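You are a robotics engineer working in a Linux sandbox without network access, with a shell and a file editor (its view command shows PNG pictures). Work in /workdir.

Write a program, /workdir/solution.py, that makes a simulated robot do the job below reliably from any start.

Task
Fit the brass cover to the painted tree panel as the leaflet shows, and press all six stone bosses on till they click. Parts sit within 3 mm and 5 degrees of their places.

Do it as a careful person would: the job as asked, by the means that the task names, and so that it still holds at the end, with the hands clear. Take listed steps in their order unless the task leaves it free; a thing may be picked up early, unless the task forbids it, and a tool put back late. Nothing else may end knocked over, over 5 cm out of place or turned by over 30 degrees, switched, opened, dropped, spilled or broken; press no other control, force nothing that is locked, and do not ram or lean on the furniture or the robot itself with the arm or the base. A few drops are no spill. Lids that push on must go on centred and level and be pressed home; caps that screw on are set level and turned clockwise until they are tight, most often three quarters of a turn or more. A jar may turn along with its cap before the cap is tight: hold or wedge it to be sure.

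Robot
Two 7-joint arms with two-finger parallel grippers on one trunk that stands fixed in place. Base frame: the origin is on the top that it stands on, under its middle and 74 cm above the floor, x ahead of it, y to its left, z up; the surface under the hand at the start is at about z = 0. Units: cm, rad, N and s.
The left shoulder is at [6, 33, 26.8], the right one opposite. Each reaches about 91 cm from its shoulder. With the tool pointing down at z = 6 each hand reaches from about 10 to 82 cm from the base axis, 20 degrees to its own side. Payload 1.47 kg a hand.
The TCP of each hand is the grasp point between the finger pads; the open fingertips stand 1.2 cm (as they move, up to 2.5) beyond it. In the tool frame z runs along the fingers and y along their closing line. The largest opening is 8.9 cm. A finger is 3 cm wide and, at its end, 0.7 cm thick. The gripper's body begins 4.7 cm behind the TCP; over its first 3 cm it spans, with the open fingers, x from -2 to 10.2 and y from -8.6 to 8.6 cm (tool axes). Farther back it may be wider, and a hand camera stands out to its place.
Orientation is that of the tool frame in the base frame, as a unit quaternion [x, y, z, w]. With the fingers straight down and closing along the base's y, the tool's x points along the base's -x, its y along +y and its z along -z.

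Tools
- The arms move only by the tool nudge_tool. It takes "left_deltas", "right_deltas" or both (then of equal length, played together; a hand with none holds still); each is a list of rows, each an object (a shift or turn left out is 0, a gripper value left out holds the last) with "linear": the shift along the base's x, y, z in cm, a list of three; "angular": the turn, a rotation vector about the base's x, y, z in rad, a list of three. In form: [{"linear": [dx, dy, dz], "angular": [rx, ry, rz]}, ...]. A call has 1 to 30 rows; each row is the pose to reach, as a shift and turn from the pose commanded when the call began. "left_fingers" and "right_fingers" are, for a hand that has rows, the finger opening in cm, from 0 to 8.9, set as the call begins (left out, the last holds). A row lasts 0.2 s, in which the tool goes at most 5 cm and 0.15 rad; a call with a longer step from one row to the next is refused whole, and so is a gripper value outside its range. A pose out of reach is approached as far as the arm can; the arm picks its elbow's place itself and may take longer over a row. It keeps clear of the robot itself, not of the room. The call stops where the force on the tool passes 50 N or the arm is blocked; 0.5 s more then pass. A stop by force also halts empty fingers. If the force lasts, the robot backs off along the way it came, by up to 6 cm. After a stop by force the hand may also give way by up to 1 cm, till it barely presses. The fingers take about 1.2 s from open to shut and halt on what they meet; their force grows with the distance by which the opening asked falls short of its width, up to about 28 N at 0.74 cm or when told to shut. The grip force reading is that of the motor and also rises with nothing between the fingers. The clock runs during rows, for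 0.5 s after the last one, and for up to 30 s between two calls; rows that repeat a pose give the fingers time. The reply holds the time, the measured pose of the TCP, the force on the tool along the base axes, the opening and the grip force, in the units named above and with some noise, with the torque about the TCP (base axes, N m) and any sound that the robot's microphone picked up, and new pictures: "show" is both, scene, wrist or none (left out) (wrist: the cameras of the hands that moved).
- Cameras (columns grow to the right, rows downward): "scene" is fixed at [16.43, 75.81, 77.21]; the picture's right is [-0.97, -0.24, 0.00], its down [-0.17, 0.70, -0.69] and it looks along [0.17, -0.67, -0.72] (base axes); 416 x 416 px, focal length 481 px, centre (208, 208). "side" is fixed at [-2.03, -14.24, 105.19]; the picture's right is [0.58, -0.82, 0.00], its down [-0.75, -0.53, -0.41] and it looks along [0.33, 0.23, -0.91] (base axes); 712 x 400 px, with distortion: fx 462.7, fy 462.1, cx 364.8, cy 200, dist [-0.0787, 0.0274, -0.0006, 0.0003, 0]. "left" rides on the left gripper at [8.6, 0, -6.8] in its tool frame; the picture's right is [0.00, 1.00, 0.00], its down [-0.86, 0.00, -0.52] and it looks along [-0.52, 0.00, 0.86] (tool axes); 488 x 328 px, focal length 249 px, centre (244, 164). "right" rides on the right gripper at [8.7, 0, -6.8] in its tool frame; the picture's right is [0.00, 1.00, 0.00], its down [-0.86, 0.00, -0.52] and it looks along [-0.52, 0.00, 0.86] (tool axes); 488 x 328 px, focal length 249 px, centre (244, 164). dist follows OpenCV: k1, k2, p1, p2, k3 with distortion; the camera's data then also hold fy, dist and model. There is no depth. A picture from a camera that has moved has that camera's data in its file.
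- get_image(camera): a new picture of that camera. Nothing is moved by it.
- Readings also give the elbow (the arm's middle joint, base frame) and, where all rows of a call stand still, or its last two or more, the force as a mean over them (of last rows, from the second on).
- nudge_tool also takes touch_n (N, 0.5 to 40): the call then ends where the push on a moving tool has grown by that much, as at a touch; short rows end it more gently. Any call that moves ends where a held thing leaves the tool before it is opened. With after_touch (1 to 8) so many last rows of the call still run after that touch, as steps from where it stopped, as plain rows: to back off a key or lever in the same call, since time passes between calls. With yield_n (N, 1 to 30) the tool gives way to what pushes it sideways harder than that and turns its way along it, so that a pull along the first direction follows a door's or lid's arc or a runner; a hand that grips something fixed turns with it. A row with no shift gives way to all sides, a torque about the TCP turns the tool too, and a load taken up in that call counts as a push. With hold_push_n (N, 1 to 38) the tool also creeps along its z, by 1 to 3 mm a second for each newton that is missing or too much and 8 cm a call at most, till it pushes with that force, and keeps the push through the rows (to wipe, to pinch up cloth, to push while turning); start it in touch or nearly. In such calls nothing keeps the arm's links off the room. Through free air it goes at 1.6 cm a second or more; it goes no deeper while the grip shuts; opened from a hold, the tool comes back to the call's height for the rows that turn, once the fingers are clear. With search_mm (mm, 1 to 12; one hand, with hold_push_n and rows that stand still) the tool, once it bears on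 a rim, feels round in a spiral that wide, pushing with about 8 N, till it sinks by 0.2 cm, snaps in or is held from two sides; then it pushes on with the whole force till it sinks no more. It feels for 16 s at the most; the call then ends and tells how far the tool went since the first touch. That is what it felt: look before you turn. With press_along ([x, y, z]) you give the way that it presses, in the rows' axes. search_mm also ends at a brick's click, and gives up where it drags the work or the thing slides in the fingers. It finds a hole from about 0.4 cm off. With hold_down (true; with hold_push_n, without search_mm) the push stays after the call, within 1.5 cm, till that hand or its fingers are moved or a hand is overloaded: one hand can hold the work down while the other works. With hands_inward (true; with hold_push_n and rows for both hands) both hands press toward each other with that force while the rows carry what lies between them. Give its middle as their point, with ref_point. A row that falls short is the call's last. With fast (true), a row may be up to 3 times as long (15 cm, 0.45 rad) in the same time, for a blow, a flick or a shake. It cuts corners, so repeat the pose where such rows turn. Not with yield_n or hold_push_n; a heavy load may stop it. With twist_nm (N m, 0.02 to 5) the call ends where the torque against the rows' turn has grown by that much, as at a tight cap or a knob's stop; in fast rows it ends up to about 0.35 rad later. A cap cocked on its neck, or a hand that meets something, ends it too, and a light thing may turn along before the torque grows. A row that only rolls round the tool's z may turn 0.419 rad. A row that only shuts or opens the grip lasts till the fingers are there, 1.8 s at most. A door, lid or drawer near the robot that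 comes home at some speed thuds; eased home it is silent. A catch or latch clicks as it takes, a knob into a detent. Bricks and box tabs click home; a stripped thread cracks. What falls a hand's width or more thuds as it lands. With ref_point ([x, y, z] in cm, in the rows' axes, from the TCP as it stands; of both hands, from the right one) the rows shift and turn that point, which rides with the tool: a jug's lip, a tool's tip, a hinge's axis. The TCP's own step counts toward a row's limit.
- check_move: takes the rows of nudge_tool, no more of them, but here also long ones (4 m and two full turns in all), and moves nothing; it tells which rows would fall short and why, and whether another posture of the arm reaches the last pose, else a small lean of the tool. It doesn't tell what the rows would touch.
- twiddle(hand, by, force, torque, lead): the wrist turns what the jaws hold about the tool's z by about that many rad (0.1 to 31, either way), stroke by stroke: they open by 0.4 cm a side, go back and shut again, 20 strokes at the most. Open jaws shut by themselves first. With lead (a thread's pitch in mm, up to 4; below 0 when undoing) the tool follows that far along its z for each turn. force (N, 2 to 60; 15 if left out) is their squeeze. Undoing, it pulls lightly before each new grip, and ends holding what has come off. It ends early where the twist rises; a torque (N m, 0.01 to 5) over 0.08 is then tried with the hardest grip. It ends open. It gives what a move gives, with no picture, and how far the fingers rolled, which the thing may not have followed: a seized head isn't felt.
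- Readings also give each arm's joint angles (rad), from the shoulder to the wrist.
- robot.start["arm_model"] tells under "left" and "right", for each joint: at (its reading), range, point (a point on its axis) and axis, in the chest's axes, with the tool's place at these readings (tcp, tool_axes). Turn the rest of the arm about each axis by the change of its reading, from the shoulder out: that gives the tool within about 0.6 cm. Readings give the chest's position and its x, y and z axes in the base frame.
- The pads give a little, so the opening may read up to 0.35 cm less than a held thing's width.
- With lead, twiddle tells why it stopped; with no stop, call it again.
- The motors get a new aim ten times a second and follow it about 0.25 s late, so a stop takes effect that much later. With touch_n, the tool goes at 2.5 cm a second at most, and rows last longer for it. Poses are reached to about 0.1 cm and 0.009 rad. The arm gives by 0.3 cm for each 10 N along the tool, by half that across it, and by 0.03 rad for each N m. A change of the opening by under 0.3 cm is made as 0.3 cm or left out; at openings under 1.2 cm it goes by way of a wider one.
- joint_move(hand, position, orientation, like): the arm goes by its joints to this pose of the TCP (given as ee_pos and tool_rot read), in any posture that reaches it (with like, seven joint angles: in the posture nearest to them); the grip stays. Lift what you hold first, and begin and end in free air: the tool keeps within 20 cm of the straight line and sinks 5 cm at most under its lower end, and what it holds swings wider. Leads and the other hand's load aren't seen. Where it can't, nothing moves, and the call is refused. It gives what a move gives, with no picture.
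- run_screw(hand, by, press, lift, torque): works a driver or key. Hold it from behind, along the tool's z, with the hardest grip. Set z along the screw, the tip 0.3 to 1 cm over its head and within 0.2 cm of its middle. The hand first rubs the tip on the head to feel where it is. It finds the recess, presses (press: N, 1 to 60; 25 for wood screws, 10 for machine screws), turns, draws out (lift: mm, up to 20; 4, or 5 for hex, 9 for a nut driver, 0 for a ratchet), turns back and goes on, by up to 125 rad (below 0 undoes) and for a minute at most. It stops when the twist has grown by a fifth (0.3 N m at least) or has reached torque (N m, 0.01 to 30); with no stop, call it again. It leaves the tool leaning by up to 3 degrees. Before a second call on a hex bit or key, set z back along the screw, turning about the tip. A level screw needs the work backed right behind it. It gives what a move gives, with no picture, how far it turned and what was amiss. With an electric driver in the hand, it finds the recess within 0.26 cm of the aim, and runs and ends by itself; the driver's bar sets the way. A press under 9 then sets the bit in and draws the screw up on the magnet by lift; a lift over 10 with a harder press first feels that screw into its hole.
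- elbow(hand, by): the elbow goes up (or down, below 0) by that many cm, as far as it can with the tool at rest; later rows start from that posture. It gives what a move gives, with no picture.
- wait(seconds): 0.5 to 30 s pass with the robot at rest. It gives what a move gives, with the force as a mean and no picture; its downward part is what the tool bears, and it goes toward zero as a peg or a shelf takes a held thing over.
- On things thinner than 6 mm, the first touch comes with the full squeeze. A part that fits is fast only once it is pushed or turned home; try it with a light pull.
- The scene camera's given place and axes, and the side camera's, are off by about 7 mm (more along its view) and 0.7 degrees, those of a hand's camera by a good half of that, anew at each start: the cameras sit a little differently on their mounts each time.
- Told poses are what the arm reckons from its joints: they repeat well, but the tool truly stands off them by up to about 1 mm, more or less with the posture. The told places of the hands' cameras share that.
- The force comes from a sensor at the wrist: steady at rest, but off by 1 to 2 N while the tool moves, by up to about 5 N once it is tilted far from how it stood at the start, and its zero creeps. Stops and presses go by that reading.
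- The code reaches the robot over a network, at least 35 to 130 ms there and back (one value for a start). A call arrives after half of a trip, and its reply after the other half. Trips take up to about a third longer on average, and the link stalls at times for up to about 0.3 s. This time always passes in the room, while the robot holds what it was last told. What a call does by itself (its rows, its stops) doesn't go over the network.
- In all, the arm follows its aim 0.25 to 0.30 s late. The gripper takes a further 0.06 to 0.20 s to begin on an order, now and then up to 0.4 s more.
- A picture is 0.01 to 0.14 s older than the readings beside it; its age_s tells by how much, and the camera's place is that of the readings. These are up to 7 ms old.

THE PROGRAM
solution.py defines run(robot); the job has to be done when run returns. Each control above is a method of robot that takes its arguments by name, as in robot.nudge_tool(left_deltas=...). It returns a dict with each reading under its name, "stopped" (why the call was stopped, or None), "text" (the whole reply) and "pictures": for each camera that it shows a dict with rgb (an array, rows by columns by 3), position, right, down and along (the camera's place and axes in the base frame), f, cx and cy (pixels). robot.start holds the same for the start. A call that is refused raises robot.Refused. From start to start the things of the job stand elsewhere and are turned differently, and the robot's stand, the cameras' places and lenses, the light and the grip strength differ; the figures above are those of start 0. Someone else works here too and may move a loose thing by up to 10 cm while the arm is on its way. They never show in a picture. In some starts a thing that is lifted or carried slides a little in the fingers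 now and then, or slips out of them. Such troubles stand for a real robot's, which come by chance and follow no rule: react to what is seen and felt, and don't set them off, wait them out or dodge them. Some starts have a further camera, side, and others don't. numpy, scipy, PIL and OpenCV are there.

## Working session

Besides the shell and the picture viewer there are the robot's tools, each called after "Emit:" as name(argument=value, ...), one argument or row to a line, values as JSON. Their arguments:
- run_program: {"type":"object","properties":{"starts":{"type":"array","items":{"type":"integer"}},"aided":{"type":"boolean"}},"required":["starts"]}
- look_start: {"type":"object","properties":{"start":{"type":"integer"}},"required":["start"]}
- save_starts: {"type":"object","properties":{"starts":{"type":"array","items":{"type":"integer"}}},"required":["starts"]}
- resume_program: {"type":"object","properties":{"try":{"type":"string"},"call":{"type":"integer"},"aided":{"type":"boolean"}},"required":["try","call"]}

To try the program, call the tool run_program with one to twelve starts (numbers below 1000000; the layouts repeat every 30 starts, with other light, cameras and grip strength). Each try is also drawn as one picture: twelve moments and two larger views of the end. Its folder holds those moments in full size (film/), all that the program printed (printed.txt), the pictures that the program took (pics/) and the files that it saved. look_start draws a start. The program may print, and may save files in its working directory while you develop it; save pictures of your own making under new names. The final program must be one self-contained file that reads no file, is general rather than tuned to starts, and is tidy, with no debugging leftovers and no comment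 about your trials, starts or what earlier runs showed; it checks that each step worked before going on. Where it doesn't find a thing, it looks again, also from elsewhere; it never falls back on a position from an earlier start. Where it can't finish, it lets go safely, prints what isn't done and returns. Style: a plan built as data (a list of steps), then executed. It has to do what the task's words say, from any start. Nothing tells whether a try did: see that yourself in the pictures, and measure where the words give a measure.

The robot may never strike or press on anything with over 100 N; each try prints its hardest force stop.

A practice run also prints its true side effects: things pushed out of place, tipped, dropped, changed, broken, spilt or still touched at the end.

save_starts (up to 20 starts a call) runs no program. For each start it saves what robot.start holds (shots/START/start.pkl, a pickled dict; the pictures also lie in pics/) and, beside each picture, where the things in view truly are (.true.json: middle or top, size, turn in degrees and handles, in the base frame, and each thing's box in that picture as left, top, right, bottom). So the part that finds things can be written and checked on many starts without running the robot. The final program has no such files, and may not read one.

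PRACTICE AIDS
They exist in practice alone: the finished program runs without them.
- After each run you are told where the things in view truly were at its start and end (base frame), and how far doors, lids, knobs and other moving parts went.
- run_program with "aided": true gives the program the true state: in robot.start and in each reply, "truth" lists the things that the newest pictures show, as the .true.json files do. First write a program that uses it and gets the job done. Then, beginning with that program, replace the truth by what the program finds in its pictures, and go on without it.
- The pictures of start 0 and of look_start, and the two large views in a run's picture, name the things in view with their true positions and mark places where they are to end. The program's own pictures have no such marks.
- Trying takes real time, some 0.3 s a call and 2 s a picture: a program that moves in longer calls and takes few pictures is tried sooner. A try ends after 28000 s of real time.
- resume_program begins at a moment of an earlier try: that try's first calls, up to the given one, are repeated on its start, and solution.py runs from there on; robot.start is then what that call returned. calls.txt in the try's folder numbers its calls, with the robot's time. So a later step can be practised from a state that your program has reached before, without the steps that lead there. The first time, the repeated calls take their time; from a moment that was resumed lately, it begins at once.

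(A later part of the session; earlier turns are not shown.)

```bash
cd /workdir && cat src/50_work.py src/60_plan.py
```

```text
# ---------------------------------------------------------------- looking

SURVEYS = [(34, 7), (28, 12), (38, 20)]


def sight(orientation, target, height, side=0.0, ahead=0.44):
    """The tool pose whose camera has a target in the clear part of its picture."""
    return placed(orientation, target) @ shift(ahead * height - 8.6, -side * height, 6.8 - height)


class Observer:
    """Finds the panel and the parts, and keeps the map of the room up to date."""

    def __init__(self, link):
        self.link = link
        self.left, self.right = self.hands = [Hand(link, side) for side in ("left", "right")]
        self.left.other, self.right.other = self.right, self.left
        self.room = self.painting = None
        self.loose_counts = {LONG_STRIP: 2, SHORT_STRIP: 2, ARCH: 1, RED_BOSS: 4, GREEN_BOSS: 2}
        self.sighted = []

    def set_room(self, panel, leaflet):
        self.room = self.left.room = self.right.room = Room(panel, leaflet)

    def find_panel(self):
        """Find the panel roughly, from high up. Till it is measured, the leaflet is taken to touch the board."""
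        self.right.park()
        for x, y in ((32, 0), (32, 18), (36, -14), (42, 6), (26, 8)):
            panel = spot_panel(self.left.view_from(sight(turn(Z, 180) @ turn(Y, 31) @ DOWN, (x, y, 0), 38, ahead=0.6)))
            if panel is not None:
                return self.set_room(panel, panel @ shift(BOARD_HALF[0]))
        raise Setback("the panel is not in sight")

    def calibrate(self, side):
        """Calibrate a hand's camera on the panel. The left hand's view of the panel sets the shared frame."""
        hand, sense = (self.left, 1) if side == "left" else (self.right, -1)
        hand.other.park()
        views, target = [], self.room.panel[:3, 3] + PANEL_TOP * Z
        for yaw, height, aside in ((90, 19, 0), (130, 28, 0.2), (180, 20, 0), (230, 28, -0.2), (270, 19, 0)):
            tools = np.array([sight(turn(Z, sense * yaw + change) @ DOWN, target, height, aside, 0.52)
                              for change in (0, 20, -20)])
            views.append(hand.view_from(tools[np.argmin(hand.rate(tools, WIDE_OPEN) + (0, 2, 2))]))
        mount, panel, misfit = calibrate(views, self.room.panel)
        if misfit > 0.6:
            hand.mishaps.append(hand.tool)
            raise Setback("the panel's edges do not fit the pictures")
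        hand.mount, hand.tint = mount, hand.tint + tint_of(views, panel)
        if hand is self.left:
            self.set_room(panel, self.room.leaflet)
            self.painting = Painting(views, panel, [self.room.clutter(view) for view in views])
        else:
            hand.offset = self.room.panel @ inverse(panel)

    def find_leaflet(self):
        views, edge = [], self.room.panel @ shift(BOARD_HALF[0])
        for y in (-10, 10, 0, -20):
            views += self.look_round(apply(edge, [(-2, y, 0)])[0], 34, [(0, 0.44)], (0, 30, -30), self.right)
            leaflet = spot_leaflet(views, edge, ((-2, 12), (-20, 20)), 0.5) if len(views) > 1 else None
            leaflet = None if leaflet is None else spot_leaflet(views, leaflet, ((-1, 1), (-1, 1)), 0.2)
            if leaflet is not None:
                return self.set_room(self.room.panel, leaflet)
        raise Setback("the leaflet is not in sight")

    def look_round(self, target, height, angles, yaws=range(0, 360, 30), favourite=None):
        """Views of a point at some angles (aside, ahead), by the hand and from the side that are the easiest.

        Where there is no room for them, the hand leans further, stands off and keeps the angles narrower.
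        """
        for pitches, zoom, spread in (((0, 15, -15, 30), 1, 1), ((0, 20, 35, 45), 1.25, 0.55), ((20, 40, 55), 1.6, 0.3)):
            tools = np.array([[sight(turn(Z, yaw) @ turn(Y, pitch) @ DOWN, target, zoom * height, spread * aside, ahead)
                               for aside, ahead in angles] for pitch in pitches for yaw in yaws])
            options, poses = [], tools.reshape(-1, 4, 4)
            for hand in self.hands:
                ratings = hand.rate(shift(z=-1) @ poses, WIDE_OPEN) + hand.detours(poses)
                ratings += 4 * (hand is not favourite if favourite else not hand.is_nearer_to(target))
                costs = ratings.reshape(len(tools), -1).mean(1) + np.repeat(np.abs(pitches) / 12, len(yaws))
                options.append((costs.min(), hand, tools[costs.argmin()]))
            cost, hand, tools = min(options, key=first)
            if np.isfinite(cost):
                hand.other.park()
                if hand.opening < WIDE_OPEN - 1:
                    hand.set_fingers(WIDE_OPEN)
                return [hand.view_from(tool) for tool in tools]
        return []

    def survey(self, height, margin):
        """See every place within a margin of the board thrice, map the loose things and list the parts among them."""
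        room, views = self.room, []
        lacking = 3 * grown(room.on_board, margin) * room.on_table * (room.heights[-1] < 7)
        for hand in sorted(self.hands, key=lambda hand: -distance(hand.tool, hand.parking)):
            for _ in range(9):
                need = cv2.GaussianBlur(lacking * hand.is_nearer_to(GRID), (0, 0), 5 / CELL)
                if need.max() < 0.3:
                    break
                target = GRID[np.unravel_index(need.argmax(), GRID_SHAPE)]
                looks = self.look_round(target, height, [(0, 0.44)], favourite=hand)
                seen = [on_grid(view, ~room.clutter(view), 2.0) > 0.99 for view in looks]
                seen.append(np.linalg.norm(GRID - target, axis=-1) < 6)
                lacking = np.maximum(lacking - np.any(seen, 0), 0)
                views += looks
        room.carve(views)
        self.sighted = [self.recognise(rough, views) for rough in room.find_loose() if self.kinds_like(rough)]

    def kinds_like(self, part):
        return [kind for kind in KINDS if kind.form == part.kind.form and self.loose_counts[kind]]

    def recognise(self, rough, views):
        return self.room.recognise(self.kinds_like(rough), levelled(rough.pose), views)

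    def inspect(self, sighted):
        """Look closely at a sighted part and map what stands round it. Gives the part, or None, and the views."""
        position = sighted.pose[:3, 3]
        if sighted.kind.form == "strip":
            yaws = [heading_of(sighted.pose) + end + aside for end in (0, 180) for aside in (0, 20, -20, 45, -45, 90)]
            views = self.look_round(position, 24, [(0.38, 0.47), (-0.38, 0.47)], yaws)
        else:
            views = self.look_round(position, 18, [(0.38, 0.5), (-0.38, 0.5), (0, 0.4 if sighted.kind is ARCH else 0.15)])
        self.sighted.remove(sighted)
        if views:
            self.room.carve(views)
            part = self.recognise(sighted, views)
            if part.misfit < 0.2 and part.gain > 0.3 * part.kind.area * len(views):
                self.sighted.append(part)
                return part, views
        return None, views

    def loose_parts(self, kind):
        """Closely seen parts of a kind with their views, the handiest first, surveying anew from other places."""
        def order(part):
            return not look_up(self.room.on_panel, part.pose[:3, 3]), part.kind is not kind, not is_level(part)

        for survey in [None] + SURVEYS:
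            if survey:
                self.survey(*survey)
            for sighted in sorted((part for part in self.sighted if part.kind.form == kind.form), key=order):
                part, views = self.inspect(sighted)
                if part is None and survey is None:
                    break
                if part and part.kind is kind:
                    yield part, views

    def follow_panel(self, hand, view):
        held = [apply(hand.tool, solid) for solid in hand.held.solids()] if hand.held else []
        panel = self.painting.follow(view, self.room.panel, self.room.clutter(view) | view.cover(held, 5))
        if panel is not None:
            self.room.panel = panel

    def measure_hold(self, hand, view):
        """See how a part sits in the fingers."""
        kind, tool = hand.held.kind, hand.tool
        evidence = Evidence([view], [self.room.clutter(view) | view.cover(solids_of(self.sighted), 4)])
        spread = (0.5, 0.5, 0.03, 0.003, 0.003, 0.05 * (kind.form != "boss"))
        part = evidence.fit(kind, tool @ hand.held.pose, spread)
        if part.misfit < 0.2:
            hand.held = Part(kind, inverse(tool) @ part.pose)

    def shows_in_place(self, views, kind, place):
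        part = Part(kind, self.room.panel @ place)
        ignored = [view.behind_fingers() | (self.room.clutter(view) & ~view.cover(part.solids())) for view in views]
        return Evidence(views, ignored).judge(kind, part.pose).misfit < 0.35


# ---------------------------------------------------------------- handling

PRESS_FORCES = (12, 25, 34, 41, 46, 49, 55, 62)


class Worker(Observer):
    """Carries out the steps of the plan."""

    def pick(self, grasp):
        """Take a part, lift it and see how it sits in the fingers."""
        hand, part = grasp.hand, grasp.part
        hand.other.park()
        if abs(hand.opening - grasp.opening) > 0.3:
            hand.set_fingers(grasp.opening)
        hand.travel(shift(z=max(5.0, CARRY_HEIGHT - part.pose[2, 3])) @ grasp.tool)
        seen = self.room.evidence([hand.view()], part.pose[:3, 3]).slid(part.kind, part.pose)
        if seen.misfit > 0.3 or distance(seen.pose, part.pose) > 0.8:
            raise Setback(f"the {part.kind.name} is no longer where it was")
        tool = seen.pose @ inverse(part.pose) @ grasp.tool
        with hand.trying(tool):
            hand.slide(shift(z=2.5) @ tool, pace=1.0)
            if not hand.slide(tool, pace=0.4, touch_n=6):
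                raise Setback(f"the fingers met something on the way to the {part.kind.name}")
            hand.set_fingers(0)
            if not -0.5 < hand.opening - grasp.width < 0.3:
                raise Setback(f"the fingers did not close on the {part.kind.name}")
        self.sighted.remove(part)
        slack = (inverse(hand.tool) @ tool)[:3, 3] * (1, 0, 1)
        hand.held, hand.width = Part(part.kind, shift(*slack) @ grasp.held.pose), grasp.width
        hand.rise(CARRY_HEIGHT - apply(part.pose, part.kind.vertices)[:, 2].min())
        self.measure_hold(hand, hand.view())

    def set_down(self, hand):
        """Put what the hand holds on a free place, as nearly upright as it can."""
        name = hand.held.kind.name
        tool, cost = free_place(hand, hand.held, hand.width, hand.tool[:3, 3] * (1, 1, 0))
        if not np.isfinite(cost):
            raise Setback(f"there is no free place for the {name}")
        hand.travel(shift(z=CARRY_HEIGHT - 2) @ tool)
        with hand.trying(tool):
            hand.slide(shift(z=2.5) @ tool, pace=1.2)
            hand.slide(tool, pace=0.25, touch_n=3)
            if distance(hand.tool, tool) > 1.1:
                raise Setback(f"the place for the {name} is not free")
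        self.sighted.append(Part(hand.held.kind, hand.tool @ hand.held.pose))
        hand.let_go()
        hand.rise(5)

    def choose_grasp(self, kind, place):
        """A grasp on a loose part of a kind, and whether the part can go straight to its place with it."""
        for part, views in self.loose_parts(kind):
            self.room.carve(views, without=part)
            fitting = grasp_for_fitting(part, self.hands, self.room.panel @ place)
            turning = None if fitting and fitting.cost < 5 else grasp_for_turning(part, self.hands)
            if turning and (fitting is None or turning.cost + 3 < fitting.cost):
                return turning, False
            if fitting:
                return fitting, True
            self.room.carve(views)
        raise Setback(f"no {kind.name} lies where it can be grasped")

    def fetch(self, kind, place):
        """A hand that holds a part of a kind, ready to put it in its place."""
        for _ in range(6):
            grasp, fits = self.choose_grasp(kind, place)
            self.pick(grasp)
            if fits:
                return grasp.hand
            self.set_down(grasp.hand)
        raise Setback(f"the {kind.name} does not come to lie flat")

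    def line_up(self, hand, place):
        """Carry a part over its pins. Gives the tool's pose at which it will be seated."""
        tool, cost = seating(hand, hand.held, hand.width, self.room.panel @ place)
        if not np.isfinite(cost):
            raise Setback(f"the {hand.held.kind.name} cannot reach its place as it is held")
        seat = inverse(self.room.panel) @ tool @ hand.held.pose
        hand.travel(shift(z=CARRY_HEIGHT - place[2, 3] + hand.held.kind.underside) @ tool)
        self.follow_panel(hand, hand.view())
        return self.room.panel @ seat @ inverse(hand.held.pose)

    def lower(self, hand, tool, place):
        """Lower a part onto its pins, feeling for them if it catches. Tells whether it is down."""
        def sink():
            hand.slide(shift(z=-0.5) @ tool, pace=0.12, touch_n=7)
            return hand.tool[2, 3] - tool[2, 3]

        kind = hand.held.kind
        for gap in (1.0, 0.35):
            hand.slide(shift(z=PIN_TOP - place[2, 3] + kind.underside + gap) @ tool, pace=0.5)
        self.link.sounds.clear()
        if sink() < (0.4 if kind.form == "boss" else 0.25):
            return True
        hand.slide(hand.tool, rests=2, search_mm=4, hold_push_n=10)
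        tool = placed(hand.tool, [*hand.tool[:2, 3], tool[2, 3]])
        return sink() < 0.56

    def put_on(self, kind, place):
        """Fetch a part, set it on its pins and see that it stays there."""
        hand = self.fetch(kind, place)
        if not self.lower(hand, self.line_up(hand, place), place):
            raise Setback(f"the {kind.name} does not go down on its pins")
        hand.let_go()
        hand.rise(4)
        view = hand.view()
        self.follow_panel(hand, view)
        if not self.shows_in_place([view], kind, place):
            raise Setback(f"the {kind.name} is not in its place")
        self.room.places.append((kind, place))
        self.loose_counts[kind] -= 1
        self.room.update()

    def has_clicked(self):
        return any(word in sound for sound in self.link.sounds for word in ("snap", "click"))

    def press(self, kind, place):
        """Press a boss with the shut fingertips, straight down and ever harder, till it clicks."""
        if self.has_clicked():
            return
        top = self.room.panel @ place @ shift(z=kind.vertices[:, 2].max() + fingertip(0))
        tools = np.array([top @ turn(Z, yaw) @ DOWN for yaw in range(0, 360, 15)])
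        options = [(cost + 3 * (distance(hand.tool, top) > 15), hand, tool) for hand in self.hands
                   for tool, cost in zip(tools, hand.rate(shift(z=1) @ tools, 0) + hand.detours(tools))]
        _, hand, tool = min(options, key=first)
        hand.other.park()
        hand.set_fingers(0)
        hand.travel(shift(z=3) @ tool)
        with hand.trying(tool):
            hand.slide(shift(z=0.6) @ tool, pace=1.0, rests=2)
            unloaded = hand.force
            hand.slide(shift(z=-0.6) @ tool, pace=0.12, touch_n=4)
            for force in PRESS_FORCES:
                if not self.has_clicked():
                    hand.bear(unloaded + force * Z)
            hand.bear(unloaded)
            hand.rise(5)
            if not self.has_clicked():
                raise Setback(f"the {kind.name} does not click")

    def check_cover(self):
        """Look at the whole panel once more."""
        views = self.look_round(self.room.panel[:3, 3] + PANEL_TOP * Z, 28, [(0.2, 0.44), (-0.2, 0.44)])
        for kind, place in self.room.places:
            if not self.shows_in_place(views, kind, place):
                raise Setback(f"a {kind.name} is out of its place")

    def recover(self):
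        """Bring both hands into free air, empty."""
        for hand in self.hands:
            if hand.has_lost_hold:
                hand.held = None
            if hand.tool[2, 3] < 11:
                if not hand.held:
                    hand.set_fingers(min(WIDE_OPEN, hand.opening + LET_GO))
                hand.rise(11.5 - hand.tool[2, 3])
            if hand.held:
                self.set_down(hand)

    def stand_clear(self):
        """Let go of whatever is still held, on the spot if need be, and park both hands."""
        for _ in range(3):
            with contextlib.suppress(Setback):
                self.recover()
        for hand in self.hands:
            with contextlib.suppress(Setback):
                if hand.held:
                    hand.slide(shift(z=-hand.tool[2, 3]) @ hand.tool, pace=0.5, touch_n=3)
                    hand.let_go()
                    hand.rise(8)
                hand.park()

    def carry_out(self, step):
        """Do one step, with fresh attempts after setbacks. Tells whether it is done."""
        for _ in range(step.attempts):
            try:
                self.recover()
                step.action(self, *step.arguments)
                return True
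            except Setback as setback:
                print(f"{step.name}: {setback}")
                self.sighted = []
        return False


# ---------------------------------------------------------------- the plan

@dataclass
class Step:
    """One step: a method of Worker, its arguments and how often it may be attempted."""
    name: str
    action: Callable
    arguments: tuple = ()
    attempts: int = 3


def build_plan():
    """The preparations, then the leaflet's steps in its order. Places are in the panel's frame."""
    def plate(name, kind, x, y, yaw=0):
        place = shift(x, y, PANEL_TOP + PLATE / 2) @ turn(Z, yaw)
        return [Step(f"lay the {name}", Worker.put_on, (kind, place), 8)]

    def bosses(names, kind, pins):
        places = [shift(*pin, PANEL_TOP + PLATE + COLLAR / 2) for pin in pins]
        return [Step(f"{verb} the {name} {kind.name}", action, (kind, place), attempts)
                for name, place in zip(names, places)
                for verb, action, attempts in (("set", Worker.put_on, 8), ("press", Worker.press, 3))]

    x, y = CORNER_PINS[0]
    return [
        Step("find the panel", Worker.find_panel),
        Step("calibrate the left camera", Worker.calibrate, ("left",)),
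        Step("calibrate the right camera", Worker.calibrate, ("right",)),
        Step("find the leaflet", Worker.find_leaflet),
        *plate("right long strip", LONG_STRIP, 0, -y),
        *plate("left long strip", LONG_STRIP, 0, y),
        *plate("top short strip", SHORT_STRIP, x, 0, 90),
        *plate("bottom short strip", SHORT_STRIP, -x, 0, 90),
        *bosses(("top left", "top right", "bottom left", "bottom right"), RED_BOSS, CORNER_PINS),
        *plate("arch", ARCH, ARCH_PINS[0][0], 0),
        *bosses(("left", "right"), GREEN_BOSS, ARCH_PINS),
        Step("check the cover", Worker.check_cover),
    ]


def run(robot):
    worker, undone = Worker(Link(robot)), build_plan()
    while undone and worker.carry_out(undone[0]):
        undone.pop(0)
    worker.stand_clear()
    print("Not done: " + "; ".join(step.name for step in undone) if undone else "The cover is fitted.")
```

```bash
cd /workdir && cat src/10_vision.py && cat dev/debug.py && cat dev/mock.py dev/layouts.py dev/mc.py
```

```text
# ---------------------------------------------------------------- pictures

def disc(radius):
    return cv2.getStructuringElement(cv2.MORPH_ELLIPSE, (2 * radius + 1,) * 2)


def filled(image):
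    """A map with its small enclosed gaps, such as highlights and pearls, filled in."""
    image = cv2.morphologyEx(image.astype(np.float32), cv2.MORPH_CLOSE, np.ones((3, 3)))
    _, labels, stats, _ = cv2.connectedComponentsWithStats((image < 0.5).astype(np.uint8), connectivity=4)
    gaps = (stats[labels, cv2.CC_STAT_AREA] < 300) & (labels > 0)
    return np.maximum(image, cv2.dilate(gaps.astype(np.float32), disc(1)))


class View:
    """A hand camera's picture, with maps of how much each pixel looks like each material."""

    def __init__(self, picture, tool, opening, offset, mount, tint, painted):
        axes = np.column_stack([picture["right"], picture["down"], picture["along"]])
        self.told = pose(offset[:3, :3] @ Rotation.from_matrix(axes).as_matrix(), apply(tool, [CAMERA_PLACE])[0])
        self.camera = self.told @ mount
        self.lens = np.array([[picture["f"], 0, picture["cx"] - 0.5],
                              [0, picture["f"], picture["cy"] - 0.5], [0, 0, 1]])
        self.fingers = [apply(tool, solid) for solid in finger_solids(opening)]
        self.rgb = cv2.GaussianBlur(picture["rgb"].astype(np.float32), (0, 0), 0.7)
        self.shape = self.rgb.shape[:2]
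        red, green, blue = np.log(self.rgb + 6).transpose(2, 0, 1)
        self.warm, self.yellow = warm, yellow = red - green - float(tint[0]), green - blue - float(tint[1])
        glare = ramp(self.rgb[..., 0], 200, 240)
        golden = ramp(yellow + 0.14 * ramp(self.rgb[..., 0], 140, 210), 0.32, 0.48)
        brass = golden * ramp(warm, -0.06, 0.04) * ramp(warm, 0.52, 0.42)
        brass *= np.where(self.cover(painted), ramp(yellow - warm, 0.22, 0.32) * ramp(warm, 0.04, 0.12), 1)
        self.stone = {"red": filled(ramp(warm - yellow, 0.2, 0.45) * ramp(warm, 0.3, 0.5)),
                      "green": filled(ramp(warm, -0.14, -0.32) * ramp(yellow, 0.1, 0.22))}
        stones = np.maximum(*self.stone.values())
        self.near_stone = cv2.dilate(cv2.erode(stones, np.ones((2, 2))), disc(3))
        rim = np.maximum(golden, ramp(warm, 0.25, 0.4)) * self.near_stone
        self.part = filled(np.clip(brass + glare + stones + rim, 0, 1))
        light = self.rgb.max(2) + 6
        sunk = ramp(cv2.morphologyEx(light, cv2.MORPH_CLOSE, disc(8)) / light, 1.5, 2.1)
        self.bore = sunk * cv2.erode(self.part, disc(2)) * (1 - self.near_stone)
        self.blue = ramp(yellow, -0.1, -0.25) * ramp(warm, 0, -0.15)
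        self.paper = ramp(np.hypot(warm, yellow), 0.13, 0.08)

    def project(self, points):
        local = (np.asarray(points) - self.camera[:3, 3]) @ self.camera[:3, :3]
        pixels = local @ self.lens.T
        return pixels[..., :2] / np.maximum(pixels[..., 2:], 0.5)

    def homography(self, origin, first, second):
        """From coordinates along two vectors of a plane to pixels."""
        plane = np.column_stack([first, second, origin - self.camera[:3, 3]])
        return self.lens @ self.camera[:3, :3].T @ plane

    def on_level(self, pixels, height):
        rays = np.column_stack([pixels, np.ones(len(pixels))]) @ inverse(self.lens).T @ self.camera[:3, :3].T
        return self.camera[:3, 3] + rays * (height - self.camera[2, 3]) / rays[:, 2:]

    def sample(self, image, pixels):
        return map_coordinates(image, [pixels[..., 1], pixels[..., 0]], output=float, order=1, mode="nearest")

    def inside(self, pixels, border=1):
        return ((pixels > border) & (pixels < np.array(self.shape[::-1]) - 1 - border)).all(-1)

    def shows(self, pixels, hidden):
        return self.inside(pixels) & (self.sample(hidden.astype(np.float32), pixels) == 0)

    def cover(self, solids, margin=0):
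        """The pixels that convex solids cover."""
        canvas = np.zeros(self.shape, np.uint8)
        for solid in solids:
            ahead = (solid - self.camera[:3, 3]) @ self.camera[:3, 2] > 1
            if ahead.sum() > 2:
                fill(canvas, self.project(solid[ahead]))
        return cv2.dilate(canvas, disc(margin)) > 0

    def behind_fingers(self):
        return self.cover(self.fingers, 3)


def fill(canvas, pixels, value=255):
    hull = cv2.convexHull(np.round(np.clip(pixels, -2e4, 2e4) * 16).astype(np.int32))
    cv2.fillConvexPoly(canvas, hull, value, shift=4)


# ---------------------------------------------------------------- the panel and the cameras' mounts

PANEL_CORNERS = np.array([(x * PANEL_HALF[0], y * PANEL_HALF[1], BLUE_TOP)
                          for x, y in ((1, 1), (-1, 1), (-1, -1), (1, -1))])


def level_pose(x, y, yaw):
    return shift(x, y) @ turn(Z, np.degrees(yaw))


def spot_panel(view):
    """The panel's rough pose, with x from the painted ground to the tree's top, or None."""
    contours, _ = cv2.findContours((view.blue > 0.5).astype(np.uint8), cv2.RETR_EXTERNAL, cv2.CHAIN_APPROX_SIMPLE)
    for contour in sorted(contours, key=cv2.contourArea, reverse=True)[:3]:
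        outline = view.on_level(contour[:, 0], PANEL_TOP)[:, :2]
        centre, size, angle = cv2.minAreaRect(outline.astype(np.float32))
        if np.abs(np.sort(size)[::-1] - 2 * np.array(PANEL_HALF)).max() < 2:
            yaw = np.radians(angle + (90 if size[0] < size[1] else 0))
            ends = [level_pose(*centre, yaw + half_turn) for half_turn in (0, np.pi)]
            sky = lattice((5, 7.5), (-5, 5), (PANEL_TOP, PANEL_TOP), 1)
            return max(ends, key=lambda end: view.sample(view.blue, view.project(apply(end, sky))).mean())
    return None


def panel_edge_points(view, panel, reach):
    """Pixels where the blue face ends, near its expected edges, and the edge that each is on."""
    corners = apply(panel, PANEL_CORNERS)
    blueness, hidden = view.rgb[..., 2] - view.rgb[..., 0], view.behind_fingers().astype(np.float32)
    offsets, span = np.arange(-reach - 3, reach + 3.01, 0.25), 24
    edges, pixels = [], []
    for edge, (a, b) in enumerate(zip(corners, np.roll(corners, -1, 0))):
        line = view.project(a + (b - a) * np.linspace(0.03, 0.97, 50)[:, None])
        along = unit(line[-1] - line[0])
        outward = np.array([along[1], -along[0]])
        outward *= np.sign(outward @ (line[25] - view.project(corners.mean(0))))
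        probes = line[:, None] + offsets[:, None] * outward
        profiles = np.mean([view.sample(blueness, probes + k * along) for k in (-1, 0, 1)], 0)
        usable = view.inside(probes).all(1) & (view.sample(hidden, probes).max(1) == 0)
        for point, profile in zip(line[usable], profiles[usable]):
            k = np.argmax(profile[:-span] - profile[span:])
            high, low = profile[k], profile[k + span]
            if high > 10 and low < 0:
                depth = 0.25 * (ramp(profile[k:k + span + 1], low, high).sum() - 0.5)
                edges.append(edge)
                pixels.append(point + (offsets[k] + depth) * outward)
    return np.array(edges, int), np.array(pixels).reshape(-1, 2)


def calibrate(views, panel):
    """The camera's mount and the panel's pose that fit all views, and the misfit in pixels."""
    def misses(values, found):
        corners = apply(level_pose(*values[6:]), PANEL_CORNERS)
        gaps = [values[:6] / [0.5, 0.5, 0.8, 0.01, 0.01, 0.01]]
        for view, (edges, pixels) in zip(views, found):
            view.camera = view.told @ twist(values[:6])
            ends = view.project(corners)
            along = (np.roll(ends, -1, 0) - ends)[edges]
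            away = pixels - ends[edges]
            gaps.append((away[:, 0] * along[:, 1] - away[:, 1] * along[:, 0]) / np.hypot(*along.T))
        return np.concatenate(gaps)

    values = np.r_[np.zeros(6), panel[:2, 3], np.radians(heading_of(panel))]
    for reach in (20, 6, 2):
        found = [panel_edge_points(view, level_pose(*values[6:]), reach) for view in views]
        values = least_squares(misses, values, loss="soft_l1", f_scale=0.3, x_scale="jac", args=(found,)).x
        gaps = misses(values, found)
    misfit = np.median(np.abs(gaps)) if len(gaps) > 60 * len(views) else np.inf
    return twist(values[:6]), level_pose(*values[6:]), misfit


def tint_of(views, panel):
    """The camera's colour cast: how far the board round the panel is off its own colour."""
    x, y = PANEL_HALF
    wood = apply(panel, lattice((-x - 4, x + 4), (-y - 12, y + 12), (BOARD_TOP, BOARD_TOP), 0.5))
    colours = []
    for view in views:
        pixels = view.project(wood)
        hidden = view.behind_fingers() | view.cover([apply(panel, PANEL_CORNERS)], 20) | (view.part > 0.3)
        pixels = pixels[view.shows(pixels, hidden)]
        colours.append(np.column_stack([view.sample(view.warm, pixels), view.sample(view.yellow, pixels)]))
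    return np.median(np.vstack(colours), 0) - (0.10, 0.16)


def standardised(values):
    return (values - values.mean()) / (values.std() + 1e-6)


class Painting:
    """The colours of the painted tree, by which the panel is followed when it shifts in its cleats."""

    def __init__(self, views, panel, hidden):
        points = lattice((-7.4, 7.4), (-5.4, 5.4), (PANEL_TOP, PANEL_TOP), 0.1)
        colours, counts = np.zeros((2, len(points)))
        for view, mask in zip(views, hidden):
            pixels = view.project(apply(panel, points))
            shown = view.shows(pixels, mask)
            colours, counts = colours + shown * view.sample(view.yellow, pixels), counts + shown
        self.points, self.colours = points[counts > 0], (colours / np.maximum(counts, 1))[counts > 0]

    def follow(self, view, panel, hidden):
        """The panel's pose as a view has it, or None if the view shows too little of the painting."""
        def misses(values, image):
            swollen = points * (1 + values[3], 1 + values[3], 1)
            colours = view.sample(image, view.project(apply(panel @ level_pose(*values[:3]), swollen)))
            return np.r_[standardised(colours) - known, 100 * values[3]]

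        shown = view.shows(view.project(apply(panel, self.points)), hidden)
        if (self.colours[shown] > 0).sum() < 0.3 * (self.colours > 0).sum():
            return None
        points, known = self.points[shown], standardised(self.colours[shown])
        values = np.zeros(4)
        for blur in (4, 1):
            image = cv2.GaussianBlur(view.yellow, (0, 0), blur)
            values = least_squares(misses, values, loss="soft_l1", f_scale=0.4, x_scale=(1, 1, 0.2, 0.2),
                                   args=(image,), max_nfev=25).x
        return panel @ level_pose(*values[:3]) if np.mean(misses(values, image) ** 2) < 0.25 else None


# ---------------------------------------------------------------- fitting outlines

class Patch:
    """The piece of a view round a part, to compare with the part's drawn outline."""
    FINE = 3

    def __init__(self, view, kind, guess, ignored, blur):
        self.view, self.kind = view, kind
        pixels = view.project(apply(guess, kind.vertices))
        self.scale = view.lens[0, 0] / distance(view.camera, guess)
        self.step = max(1, int(blur * self.scale / 1.2))
        self.blur = max(0.8, blur * self.scale / self.step)
        border = 1.2 * self.scale + 3 * blur * self.scale
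        self.low = np.maximum(pixels.min(0) - border, 0).astype(int)
        high = np.minimum(pixels.max(0) + border, view.shape[::-1]).astype(int)
        self.size = (high - self.low) // self.step
        self.usable = self.size.min() > 4
        if self.usable:
            if kind is ARCH:
                ignored = ignored | view.cover([apply(guess, pearl) for pearl in PEARLS], 1)
            self.weight = (self.crop((~ignored).astype(np.float32)) > 0.99).astype(np.float32)
            maps = [view.part] + ([view.stone[kind.colour], view.bore] if kind.colour else [])
            self.seen = self.soften([self.crop(image) for image in maps])

    def crop(self, image):
        (x, y), (right, bottom) = self.low, self.low + self.size * self.step
        return cv2.resize(image[y:bottom, x:right], tuple(self.size), interpolation=cv2.INTER_AREA)

    def soften(self, layers):
        return np.array([cv2.GaussianBlur(layer * self.weight, (0, 0), self.blur) for layer in layers])

    def draw(self, matrix):
        """The part's outline and, for a boss, those of its stone and its bore."""
        def outline(solid):
            pixels = self.view.project(apply(matrix, solid))
            return (pixels - self.low + 0.5) * self.FINE / self.step - 0.5

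        layers = [np.zeros(self.size[::-1] * self.FINE, np.uint8) for _ in self.seen]
        for solid in self.kind.solids:
            fill(layers[0], outline(solid))
        if self.kind.colour:
            eye_height = (self.view.camera[:3, 3] - matrix[:3, 3]) @ matrix[:3, 2]
            fill(layers[1], outline(self.kind.stone))
            if eye_height < COLLAR / 2:
                fill(layers[1], outline(self.kind.pieces[0]), 0)
            if eye_height < -COLLAR / 2:
                fill(layers[2], outline(BORE))
        return self.soften([cv2.resize(layer, tuple(self.size), interpolation=cv2.INTER_AREA) / np.float32(255)
                            for layer in layers])

    def areas(self, matrix):
        """The areas that the picture contradicts, that are drawn and that it bears out."""
        drawn = self.draw(matrix)
        near = cv2.dilate((drawn[0] > 0.5).astype(np.uint8), disc(int(0.35 * self.scale / self.step) + 1))
        wrong = (drawn[:2] - self.seen[:2]) ** 2 * near
        gain = (drawn * (2 * self.seen - drawn)).sum((1, 2)) @ [1, 1, 2][:len(drawn)]
        return np.array([wrong.sum(), drawn[0].sum(), gain]) * (self.step / self.scale) ** 2


class Evidence:
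    """Views of a part, with the pixels to leave out of each."""

    def __init__(self, views, ignored):
        self.views, self.ignored = views, ignored

    def patches(self, kind, guess, blur):
        patches = [Patch(view, kind, guess, mask, blur) for view, mask in zip(self.views, self.ignored)]
        return [patch for patch in patches if patch.usable]

    def judge(self, kind, matrix, patches=None):
        patches = self.patches(kind, matrix, 0.08) if patches is None else patches
        wrong, area, gain = np.sum([(0, 0, 0)] + [patch.areas(matrix) for patch in patches], 0)
        return Part(kind, matrix, wrong / area if area > 0.5 else 1.0, gain)

    def fit(self, kind, guess, spread, blurs=(0.25, 0.08), axes=None):
        """The part near guess whose outline fits the views best.

        spread says how far it may stray along and about each of its own axes, or those of the pose axes.
        """
        def moved(values):
            return frame @ twist(values) @ inverse(frame) @ guess

        frame = guess if axes is None else placed(axes, guess[:3, 3])
        lever = max(kind.half_length, 1.0)
        free = [k for k in range(6) if spread[k] > 0]
        prior = np.r_[1 / np.array(spread, float)[free] ** 2, 1 / 0.06 ** 2]
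< truncated lines 292-330 >
... in ((0, 1), (40, 8), (90, 12), (135, 10), (180, 1))
                 for yaw in np.arange(count) * 360 / count]
        patches = self.patches(kind, middle, 0.15)
        guesses = sorted((middle @ lean @ shift(z=-0.15) for lean in leans),
                         key=lambda guess: -self.judge(kind, guess, patches).gain)
        return max((self.fit(kind, guess, (1, 1, 1, 0.5, 0.5, 0), (0.25, 0.08)) for guess in guesses[:4]), key=gain_of)


def gain_of(part):
    return part.gain


# ======== DEV ONLY ========
import pickle as _pk, time as _tm, traceback as _tb
np.set_printoptions(suppress=True, linewidth=200, precision=2)
_LOG = {'views': [], 'fits': []}
_T0 = _tm.time()
_S = {'truth': None, 'depth': 0, 'n': 0, 'side': 'left'}
def _say(*a):
    print(*a, flush=True)
def _desc(T):
    return '%s yaw %.1f tilt %.1f' % (np.round(T[:3, 3], 2), heading_of(T), tilt_of(T))
def _hook(cls, name):
    def deco(f):
        old = cls[name] if isinstance(cls, dict) else getattr(cls, name)
        new = lambda *a, **k: f(old, *a, **k)
        cls.__setitem__(name, new) if isinstance(cls, dict) else setattr(cls, name, new)
    return deco
def _true(kind, T):
    tr = _S['truth']
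    things = tr['things'] if isinstance(tr, dict) else tr or []
    things = [t for t in things if isinstance(t, dict) and any(w in t['name'] for w in ('strip', 'boss', 'arch'))]
    if not things: return None, ''
    v = apply(T, kind.vertices); mid = apply(T, [(kind.vertices.min(0) + kind.vertices.max(0)) / 2])[0]
    t = min(things, key=lambda t: np.linalg.norm(np.array(t['centre']) - mid))
    return np.array(t['centre']) - mid, '%s yaw %s tilt %s' % (t['name'][:7], t['yaw'], t['tilt'])
@_hook(Hand, 'view')
def _(old, self):
    r = self.link.call("get_image", camera=self.side); picture = r["pictures"][self.side]; _S['truth'] = truth = r.get('truth')
    v = View(picture, self.tool, self.opening, self.offset, self.mount, self.tint, self.room.painted if self.room else [])
    v.index = len(_LOG['views'])
    _LOG['views'].append(dict(side=self.side, jpg=cv2.imencode('.png', picture['rgb'])[1], pic={k: x for k, x in picture.items() if k != 'rgb'}, tool=self.tool, opening=self.opening, offset=self.offset, mount=self.mount, tint=self.tint, truth=truth, time=self.link.reading['time'], panel=self.room and self.room.panel, places=self.room and [(k.name, p) for k, p in self.room.places], held=self.held and (self.held.kind.name, self.held.pose)))
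    return v
@_hook(Link, 'call')
def _(old, self, control, **k):
    _S['n'] += 1
    try:
        r = old(self, control, **k)
    except Refusal:
        _say('   REFUSED', control, {a: np.round(b, 2).tolist() for a, b in k.items() if a in ('position', 'like')}); raise
    if control != 'get_image' and 'time' in r:
        side = _S['side'] = k.get('hand') or ('left' if 'left_deltas' in k else 'right' if 'right_deltas' in k else _S['side'])
        opts = {a: (round(b, 2) if isinstance(b, float) else b) for a, b in k.items() if a not in ('left_deltas', 'right_deltas', 'position', 'orientation', 'like', 'hand')}
        extra = [l for l in r['text'].split('\n') if not l.startswith(('left', 'right', 'time', 'chest', 'head pan', 'truth'))]
        _say('   .%d t%.0f %s %s %s -> %s F%s w%.2f %s' % (_S['n'], r['time'], control[:5], side[0], opts or '', r[side + '_ee_pos'], r[side + '_wrist_force'], r[side + '_gripper_width'], ' | '.join(e[:70] for e in extra)))
    return r
@_hook(globals(), 'calibrate')
def _(old, views, panel):
    m, p, e = old(views, panel)
    _say('CAL mount', np.round(m[:3, 3], 3), np.round(np.degrees(Rotation.from_matrix(m[:3, :3]).as_rotvec()), 2), 'panel', _desc(p), 'misfit %.3f' % e)
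    return m, p, e
@_hook(Room, '__init__')
def _(old, self, panel, leaflet):
    old(self, panel, leaflet); _LOG['panel'] = panel; _LOG['leaflet'] = leaflet
    _say('ROOM panel', _desc(panel), 'leaflet', leaflet[:2, 3] - panel[:2, 3])
@_hook(Evidence, 'fit')
def _(old, self, kind, guess, *a, **k):
    p = old(self, kind, guess, *a, **k)
    if not _S['depth']:
        _LOG['fits'].append(dict(how='fit', kind=kind.name, guess=guess, views=[v.index for v in self.views], pose=p.pose, misfit=p.misfit, ignored=[np.packbits(m) for m in self.ignored]))
        _say(' FIT#%d' % (len(_LOG['fits']) - 1), kind.name, [v.index for v in self.views], _desc(p.pose), 'moved', np.round((inverse(guess) @ p.pose)[:3, 3], 2), np.round(np.degrees(rotation_between(np.eye(4), inverse(guess) @ p.pose)), 1), 'misfit %.3f gain %.2f' % (p.misfit, p.gain / kind.area / len(self.views)))
    return p
@_hook(Observer, 'recognise')
def _(old, self, rough, views):
    _S['depth'] += 1; t = _tm.time()
    p = old(self, rough, views)
    _S['depth'] -= 1
    _LOG['fits'].append(dict(how='rec', kind=p.kind.name, guess=levelled(rough.pose), views=[v.index for v in views], pose=p.pose, misfit=p.misfit))
    _say((' REC#%d' if len(views) < 4 else ' SUR#%d') % (len(_LOG['fits']) - 1), p.kind.name, 'v%d' % views[0].index, _desc(p.pose), 'misfit %.3f gain %.2f' % (p.misfit, p.gain / p.kind.area / len(views)), *(('TRUE', *_true(p.kind, p.pose)) if len(views) < 4 else ()))
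    return p
@_hook(Observer, 'measure_hold')
def _(old, self, hand, view, *a):
    before = hand.held.pose
    r = old(self, hand, view, *a)
    d, s = _true(hand.held.kind, hand.tool @ hand.held.pose)
    _say(' HOLD', hand.held.kind.name, 'v%d' % view.index, a, 'changed', np.round(hand.held.pose[:3, 3] - before[:3, 3], 2), 'tilt %.1f' % tilt_of(hand.tool @ hand.held.pose), 'ERR(tool)', None if d is None else np.round(d @ hand.tool[:3, :3], 2), s)
    return r
@_hook(Observer, 'follow_panel')
def _(old, self, hand, view):
    if hand.held:
        d, s = _true(hand.held.kind, hand.tool @ hand.held.pose)
        _say(' HOVER', hand.held.kind.name, 'v%d' % view.index, 'ERR(tool)', None if d is None else np.round(d @ hand.tool[:3, :3], 2), s)
    return old(self, hand, view)
@_hook(Worker, 'pick')
def _(old, self, g):
    _say('PICK', g.hand.side, g.part.kind.name, 'tool', _desc(g.tool), 'held', _desc(g.held.pose), 'open %.1f cost %.1f' % (g.opening, g.cost))
    return old(self, g)
@_hook(Worker, 'lower')
def _(old, self, hand, tool, place):
    r = old(self, hand, tool, place)
    _say(' DEPTH', r, np.round(hand.tool[:3, 3] - tool[:3, 3], 2))
    return r
@_hook(Setback, '__init__')
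def _(old, self, *a):
    old(self, *a); _say('SETBACK', *a)
@_hook(Painting, 'follow')
def _(old, self, view, panel, hidden):
    r = old(self, view, panel, hidden)
    _say(' PANEL v%d' % view.index, None if r is None else _desc(r))
    return r
@_hook(Worker, 'carry_out')
def _(old, self, step):
    _say('STEP', step.name, 't%.0f' % self.link.reading['time'])
    return old(self, step)
@_hook(Evidence, 'judge')
def _(old, self, kind, matrix, patches=None):
    p = old(self, kind, matrix, patches)
    if patches is None:
        _LOG['fits'].append(dict(how='judge', kind=kind.name, guess=matrix, views=[v.index for v in self.views], pose=p.pose, misfit=p.misfit, ignored=[np.packbits(m) for m in self.ignored]))
        _say(' JUDGE#%d' % (len(_LOG['fits']) - 1), kind.name, [v.index for v in self.views], 'misfit %.3f gain %.2f' % (p.misfit, p.gain / kind.area / len(self.views)))
    return p
@_hook(globals(), 'free_place')
def _(old, hand, held, width, near):
    T, c = old(hand, held, width, near)
    _say(' FREE', None if T is None else (_desc(T), _desc(T @ held.pose)), '%.1f' % c)
    return T, c
def _wrap(body):
    def wrapped(robot):
        try:
            body(robot)
        except Exception:
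            _say(_tb.format_exc())
        _pk.dump(_LOG, open('log.pkl', 'wb'))
        _say('real %.0f s, cpu %.0f s' % (_tm.time() - _T0, _tm.process_time()))
        _say(' ' * 2500)
    return wrapped
if 'run' in globals():
    run = _wrap(run)
"""kinematic stand-in: exec after off.py"""
import copy
class Mock:
    class Refused(Exception): pass
    def __init__(self, s=0):
        self.start=pickle.load(open(f'/workdir/shots/{s}/start.pkl','rb')); self.start.pop('pictures')
        self.state=dict(self.start); self.arms={k:Arm(self.start,k) for k in ('left','right')}; self.moves=[]
    def put(self,side,q):
        T=self.arms[side].forward(np.array(q)[None])[0][0]
        self.state=dict(self.state); self.state[side+'_joint angles']=list(q); self.state[side+'_ee_pos']=T[:3,3]; self.state[side+'_tool_rot']=Rotation.from_matrix(T[:3,:3]).as_quat()
        return self.state
    def joint_move(self,hand,position,orientation,like):
        self.moves.append((hand,np.array(position),np.array(like))); return self.put(hand,like)
    def nudge_tool(self,**k):
        for side in ('left','right'):
            if side+'_deltas' in k:
                d=k[side+'_deltas'][-1]; q=np.array(self.state[side+'_joint angles']); T=self.arms[side].forward(q[None])[0][0]
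                T=placed(twist(np.r_[0,0,0,d['angular']])@T,T[:3,3]+d['linear'])
                self.put(side,self.arms[side].solve(T[None],q[None])[0][0])
                if side+'_fingers' in k: self.state[side+'_gripper_width']=k[side+'_fingers']
        return self.state
def worker(px,py,s=0):
    w=Worker(Link(Mock(s))); panel=shift(px,py); w.set_room(panel,panel@shift(16.35))
    for h in w.hands:
        w.link.reading=w.link.robot.put(h.side,h.parked_posture)
        h.view=lambda h=h: h.tool
    return w
def put_loose(room,part):
    top=apply(part.pose,part.kind.vertices)[:,2].max()
    room.loose=np.maximum(room.loose,footprint(part.solids())*(top+0.3)).astype(np.float32); room.update()
__name__='x'
exec(open('/workdir/dev/mc.py').read())
sys.path.insert(0,'/workdir')
from tr import truth
for s in map(int,sys.argv[1:]):
    T=truth(s); pan=[t for t in T if 'panel' in t['name']][0]['centre']; px,py=pan[:2]; room=worker(px,py).room
    parts=[]
    for t in T:
        k=KINDS_BY.get(t['name']); c=np.array(t['centre'],float)
        if k is None: continue
        if k is ARCH: P=shift(*c)@turn(Z,t['yaw']+90)@shift(-1.65)
        elif k.form=='strip': P=shift(*c)@turn(Z,t['yaw'])@turn(X,90*(t['tilt']>60))
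        else: P=shift(*c)@turn(Z,t['yaw'])@turn(Y,t['tilt'])@shift(z=-0.3)
        if k.form!='boss' and 0<t['tilt']<60: P=room.settled(k,P,(0.1,0.1))
        if t['tilt']==0: P=levelled(P)
        parts.append(Part(k,P))
    line=[]
    for k in (LONG_STRIP,LONG_STRIP,SHORT_STRIP,SHORT_STRIP,RED_BOSS,RED_BOSS,RED_BOSS,RED_BOSS,ARCH,GREEN_BOSS,GREEN_BOSS):
        for p in [p for p in parts if p.kind is k]:
            r=trial(px,py,p,[o for o in parts if o is not p]) if k.form!='boss' or min([distance(p.pose,o.pose)-o.kind.half_length for o in parts if o is not p]+[9])<5 else ('ok',['-'])
            if r[0]=='ok': parts.remove(p); line.append(k.name[0]+':'+r[1][0]); break
            line.append('!!%s %s %s'%(r[0],k.name[:5],desc(p.pose)))
    print(s,' '.join(line),flush=True)
"""Monte Carlo of look/grasp/route feasibility: python3 dev/mc.py kind seed n"""
exec(open('/workdir/dev/off.py').read()); exec(open('/workdir/dev/mock.py').read())
PLACES={'boss':[shift(*p,PANEL_TOP+PLATE+COLLAR/2) for p in CORNER_PINS],'arch':[shift(1.8,0,4.2)],'strip':[shift(0,6.9,4.2),shift(0,-6.9,4.2)]}
def trial(px,py,part,others=(),verbose=False):
    w=worker(px,py); room=w.room; out=[]
    for o in others: put_loose(room,o)
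    place=PLACES[part.kind.form][0] if part.kind is not SHORT_STRIP else shift(8.9,0,4.2)@turn(Z,90)
    try:
        for rnd in range(5):
            stage='look'
            pos=part.pose[:3,3]
            if part.kind.form=='strip':
                yaws=[heading_of(part.pose)+e+a for e in (0,180) for a in (0,20,-20,45,-45,90)]; v=w.look_round(pos,24,[(0.38,0.47),(-0.38,0.47)],yaws)
            else: v=w.look_round(pos,18,[(0.38,0.5),(-0.38,0.5),(0,0.4 if part.kind is ARCH else 0.15)])
            if not v: return 'NOLOOK',out
            stage='grasp'
            fitting=grasp_for_fitting(part,w.hands,room.panel@place)
            turning=None if fitting and fitting.cost<5 else grasp_for_turning(part,w.hands)
            g,fits=(turning,False) if turning and (fitting is None or turning.cost+3<fitting.cost) else (fitting,True)
            if g is None: return 'NOGRASP',out
            h=g.hand; out.append('%s%.0f/%.0f'%(h.side[0],180-tilt_of(g.tool),g.cost))
            stage='hover'; h.other.park(); h.set_fingers(g.opening); h.travel(shift(z=max(5.0,CARRY_HEIGHT-part.pose[2,3]))@g.tool); h.slide(g.tool); h.set_fingers(g.width)
            h.held,h.width=g.held,g.width; h.rise(CARRY_HEIGHT-apply(part.pose,part.kind.vertices)[:,2].min())
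            if fits:
                stage='seat'; tool,c=seating(h,h.held,h.width,room.panel@place); h.travel(shift(z=CARRY_HEIGHT-place[2,3]+part.kind.underside)@tool)
                return 'ok',out
            stage='down'; tool,c=free_place(h,h.held,h.width,h.tool[:3,3]*(1,1,0)); h.travel(shift(z=CARRY_HEIGHT-2)@tool); h.slide(tool)
            T=tool@h.held.pose; h.let_go(); h.rise(5); t=tilt_of(T)
            if part.kind.form=='boss':
                if t<=30: T=levelled(T)
                else:
                    ax=np.cross(Z,T[:3,2]); T=placed(turn(ax,(90 if t<110 else 135)-t)@T,T[:3,3])
            else: T=levelled(T)
            T=shift(z=look_up(room.support,T[:3,3])-apply(T,part.kind.vertices)[:,2].min())@T
            part=Part(part.kind,T)
        return 'ROUNDS',out
    except Setback as e:
        return 'NOWAY-'+stage,out
def lying(px,py,kind,x,y,yaw,tilt):
    room=Room(shift(px,py),shift(px+16.35,py))
    T=shift(x,y)@turn(Z,yaw)@turn(Y,tilt)
    T=shift(z=look_up(room.support,T[:3,3])-apply(T,kind.vertices)[:,2].min())@T
    pts=apply(T,kind.points)
    if look_up(room.on_panel,pts).any() or (look_up(room.tall,pts)>0).any() or not look_up(room.on_table,pts).all(): return None
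    if kind.form=='boss' and (np.ptp(look_up(room.support,pts))>0.1 or np.hypot(max(px+16.35-x,0),max(abs(y-py)-21,0))<2.5): return None
    if kind.form!='boss' and np.ptp(look_up(room.support,pts))>0.1: T=room.settled(kind,T,(0.1,0.1))
    return Part(kind,T)
if __name__=='__main__':
    name,seed,n=sys.argv[1],int(sys.argv[2]),int(sys.argv[3]); rng=np.random.default_rng(seed); k=0
    while k<n:
        px,py=rng.choice([30.9,35.9]),rng.choice([-15,-10,-5,0,5])
        kind={'boss':RED_BOSS,'arch':ARCH,'long':LONG_STRIP,'short':SHORT_STRIP}[name]
        x,y=px+rng.uniform(-23,23),py+rng.uniform(-42,48); yaw=rng.uniform(-180,180); tilt=rng.choice([0,0,0,90,135,180]) if name=='boss' else 0
        if len(sys.argv)>4 and min(np.hypot(x-6,abs(y)-33),np.hypot(x,y))>20 and x<px+10: continue
        part=lying(px,py,kind,x,y,yaw,tilt)
        if part is None: continue
        k+=1; t=time.time(); r,out=trial(px,py,part)
        print(r,name,'panel',px,py,'at %.1f %.1f yaw %.0f tilt %.0f'%(x,y,yaw,tilt_of(part.pose)),'dbase %.1f dpost %.1f dleaf %.1f'%(np.hypot(x-6,abs(y)-33),np.hypot(x,y),np.hypot(max(px+16.35-x,0),max(abs(y-py)-21,0))),out,'%.0fs'%(time.time()-t),flush=True)
```

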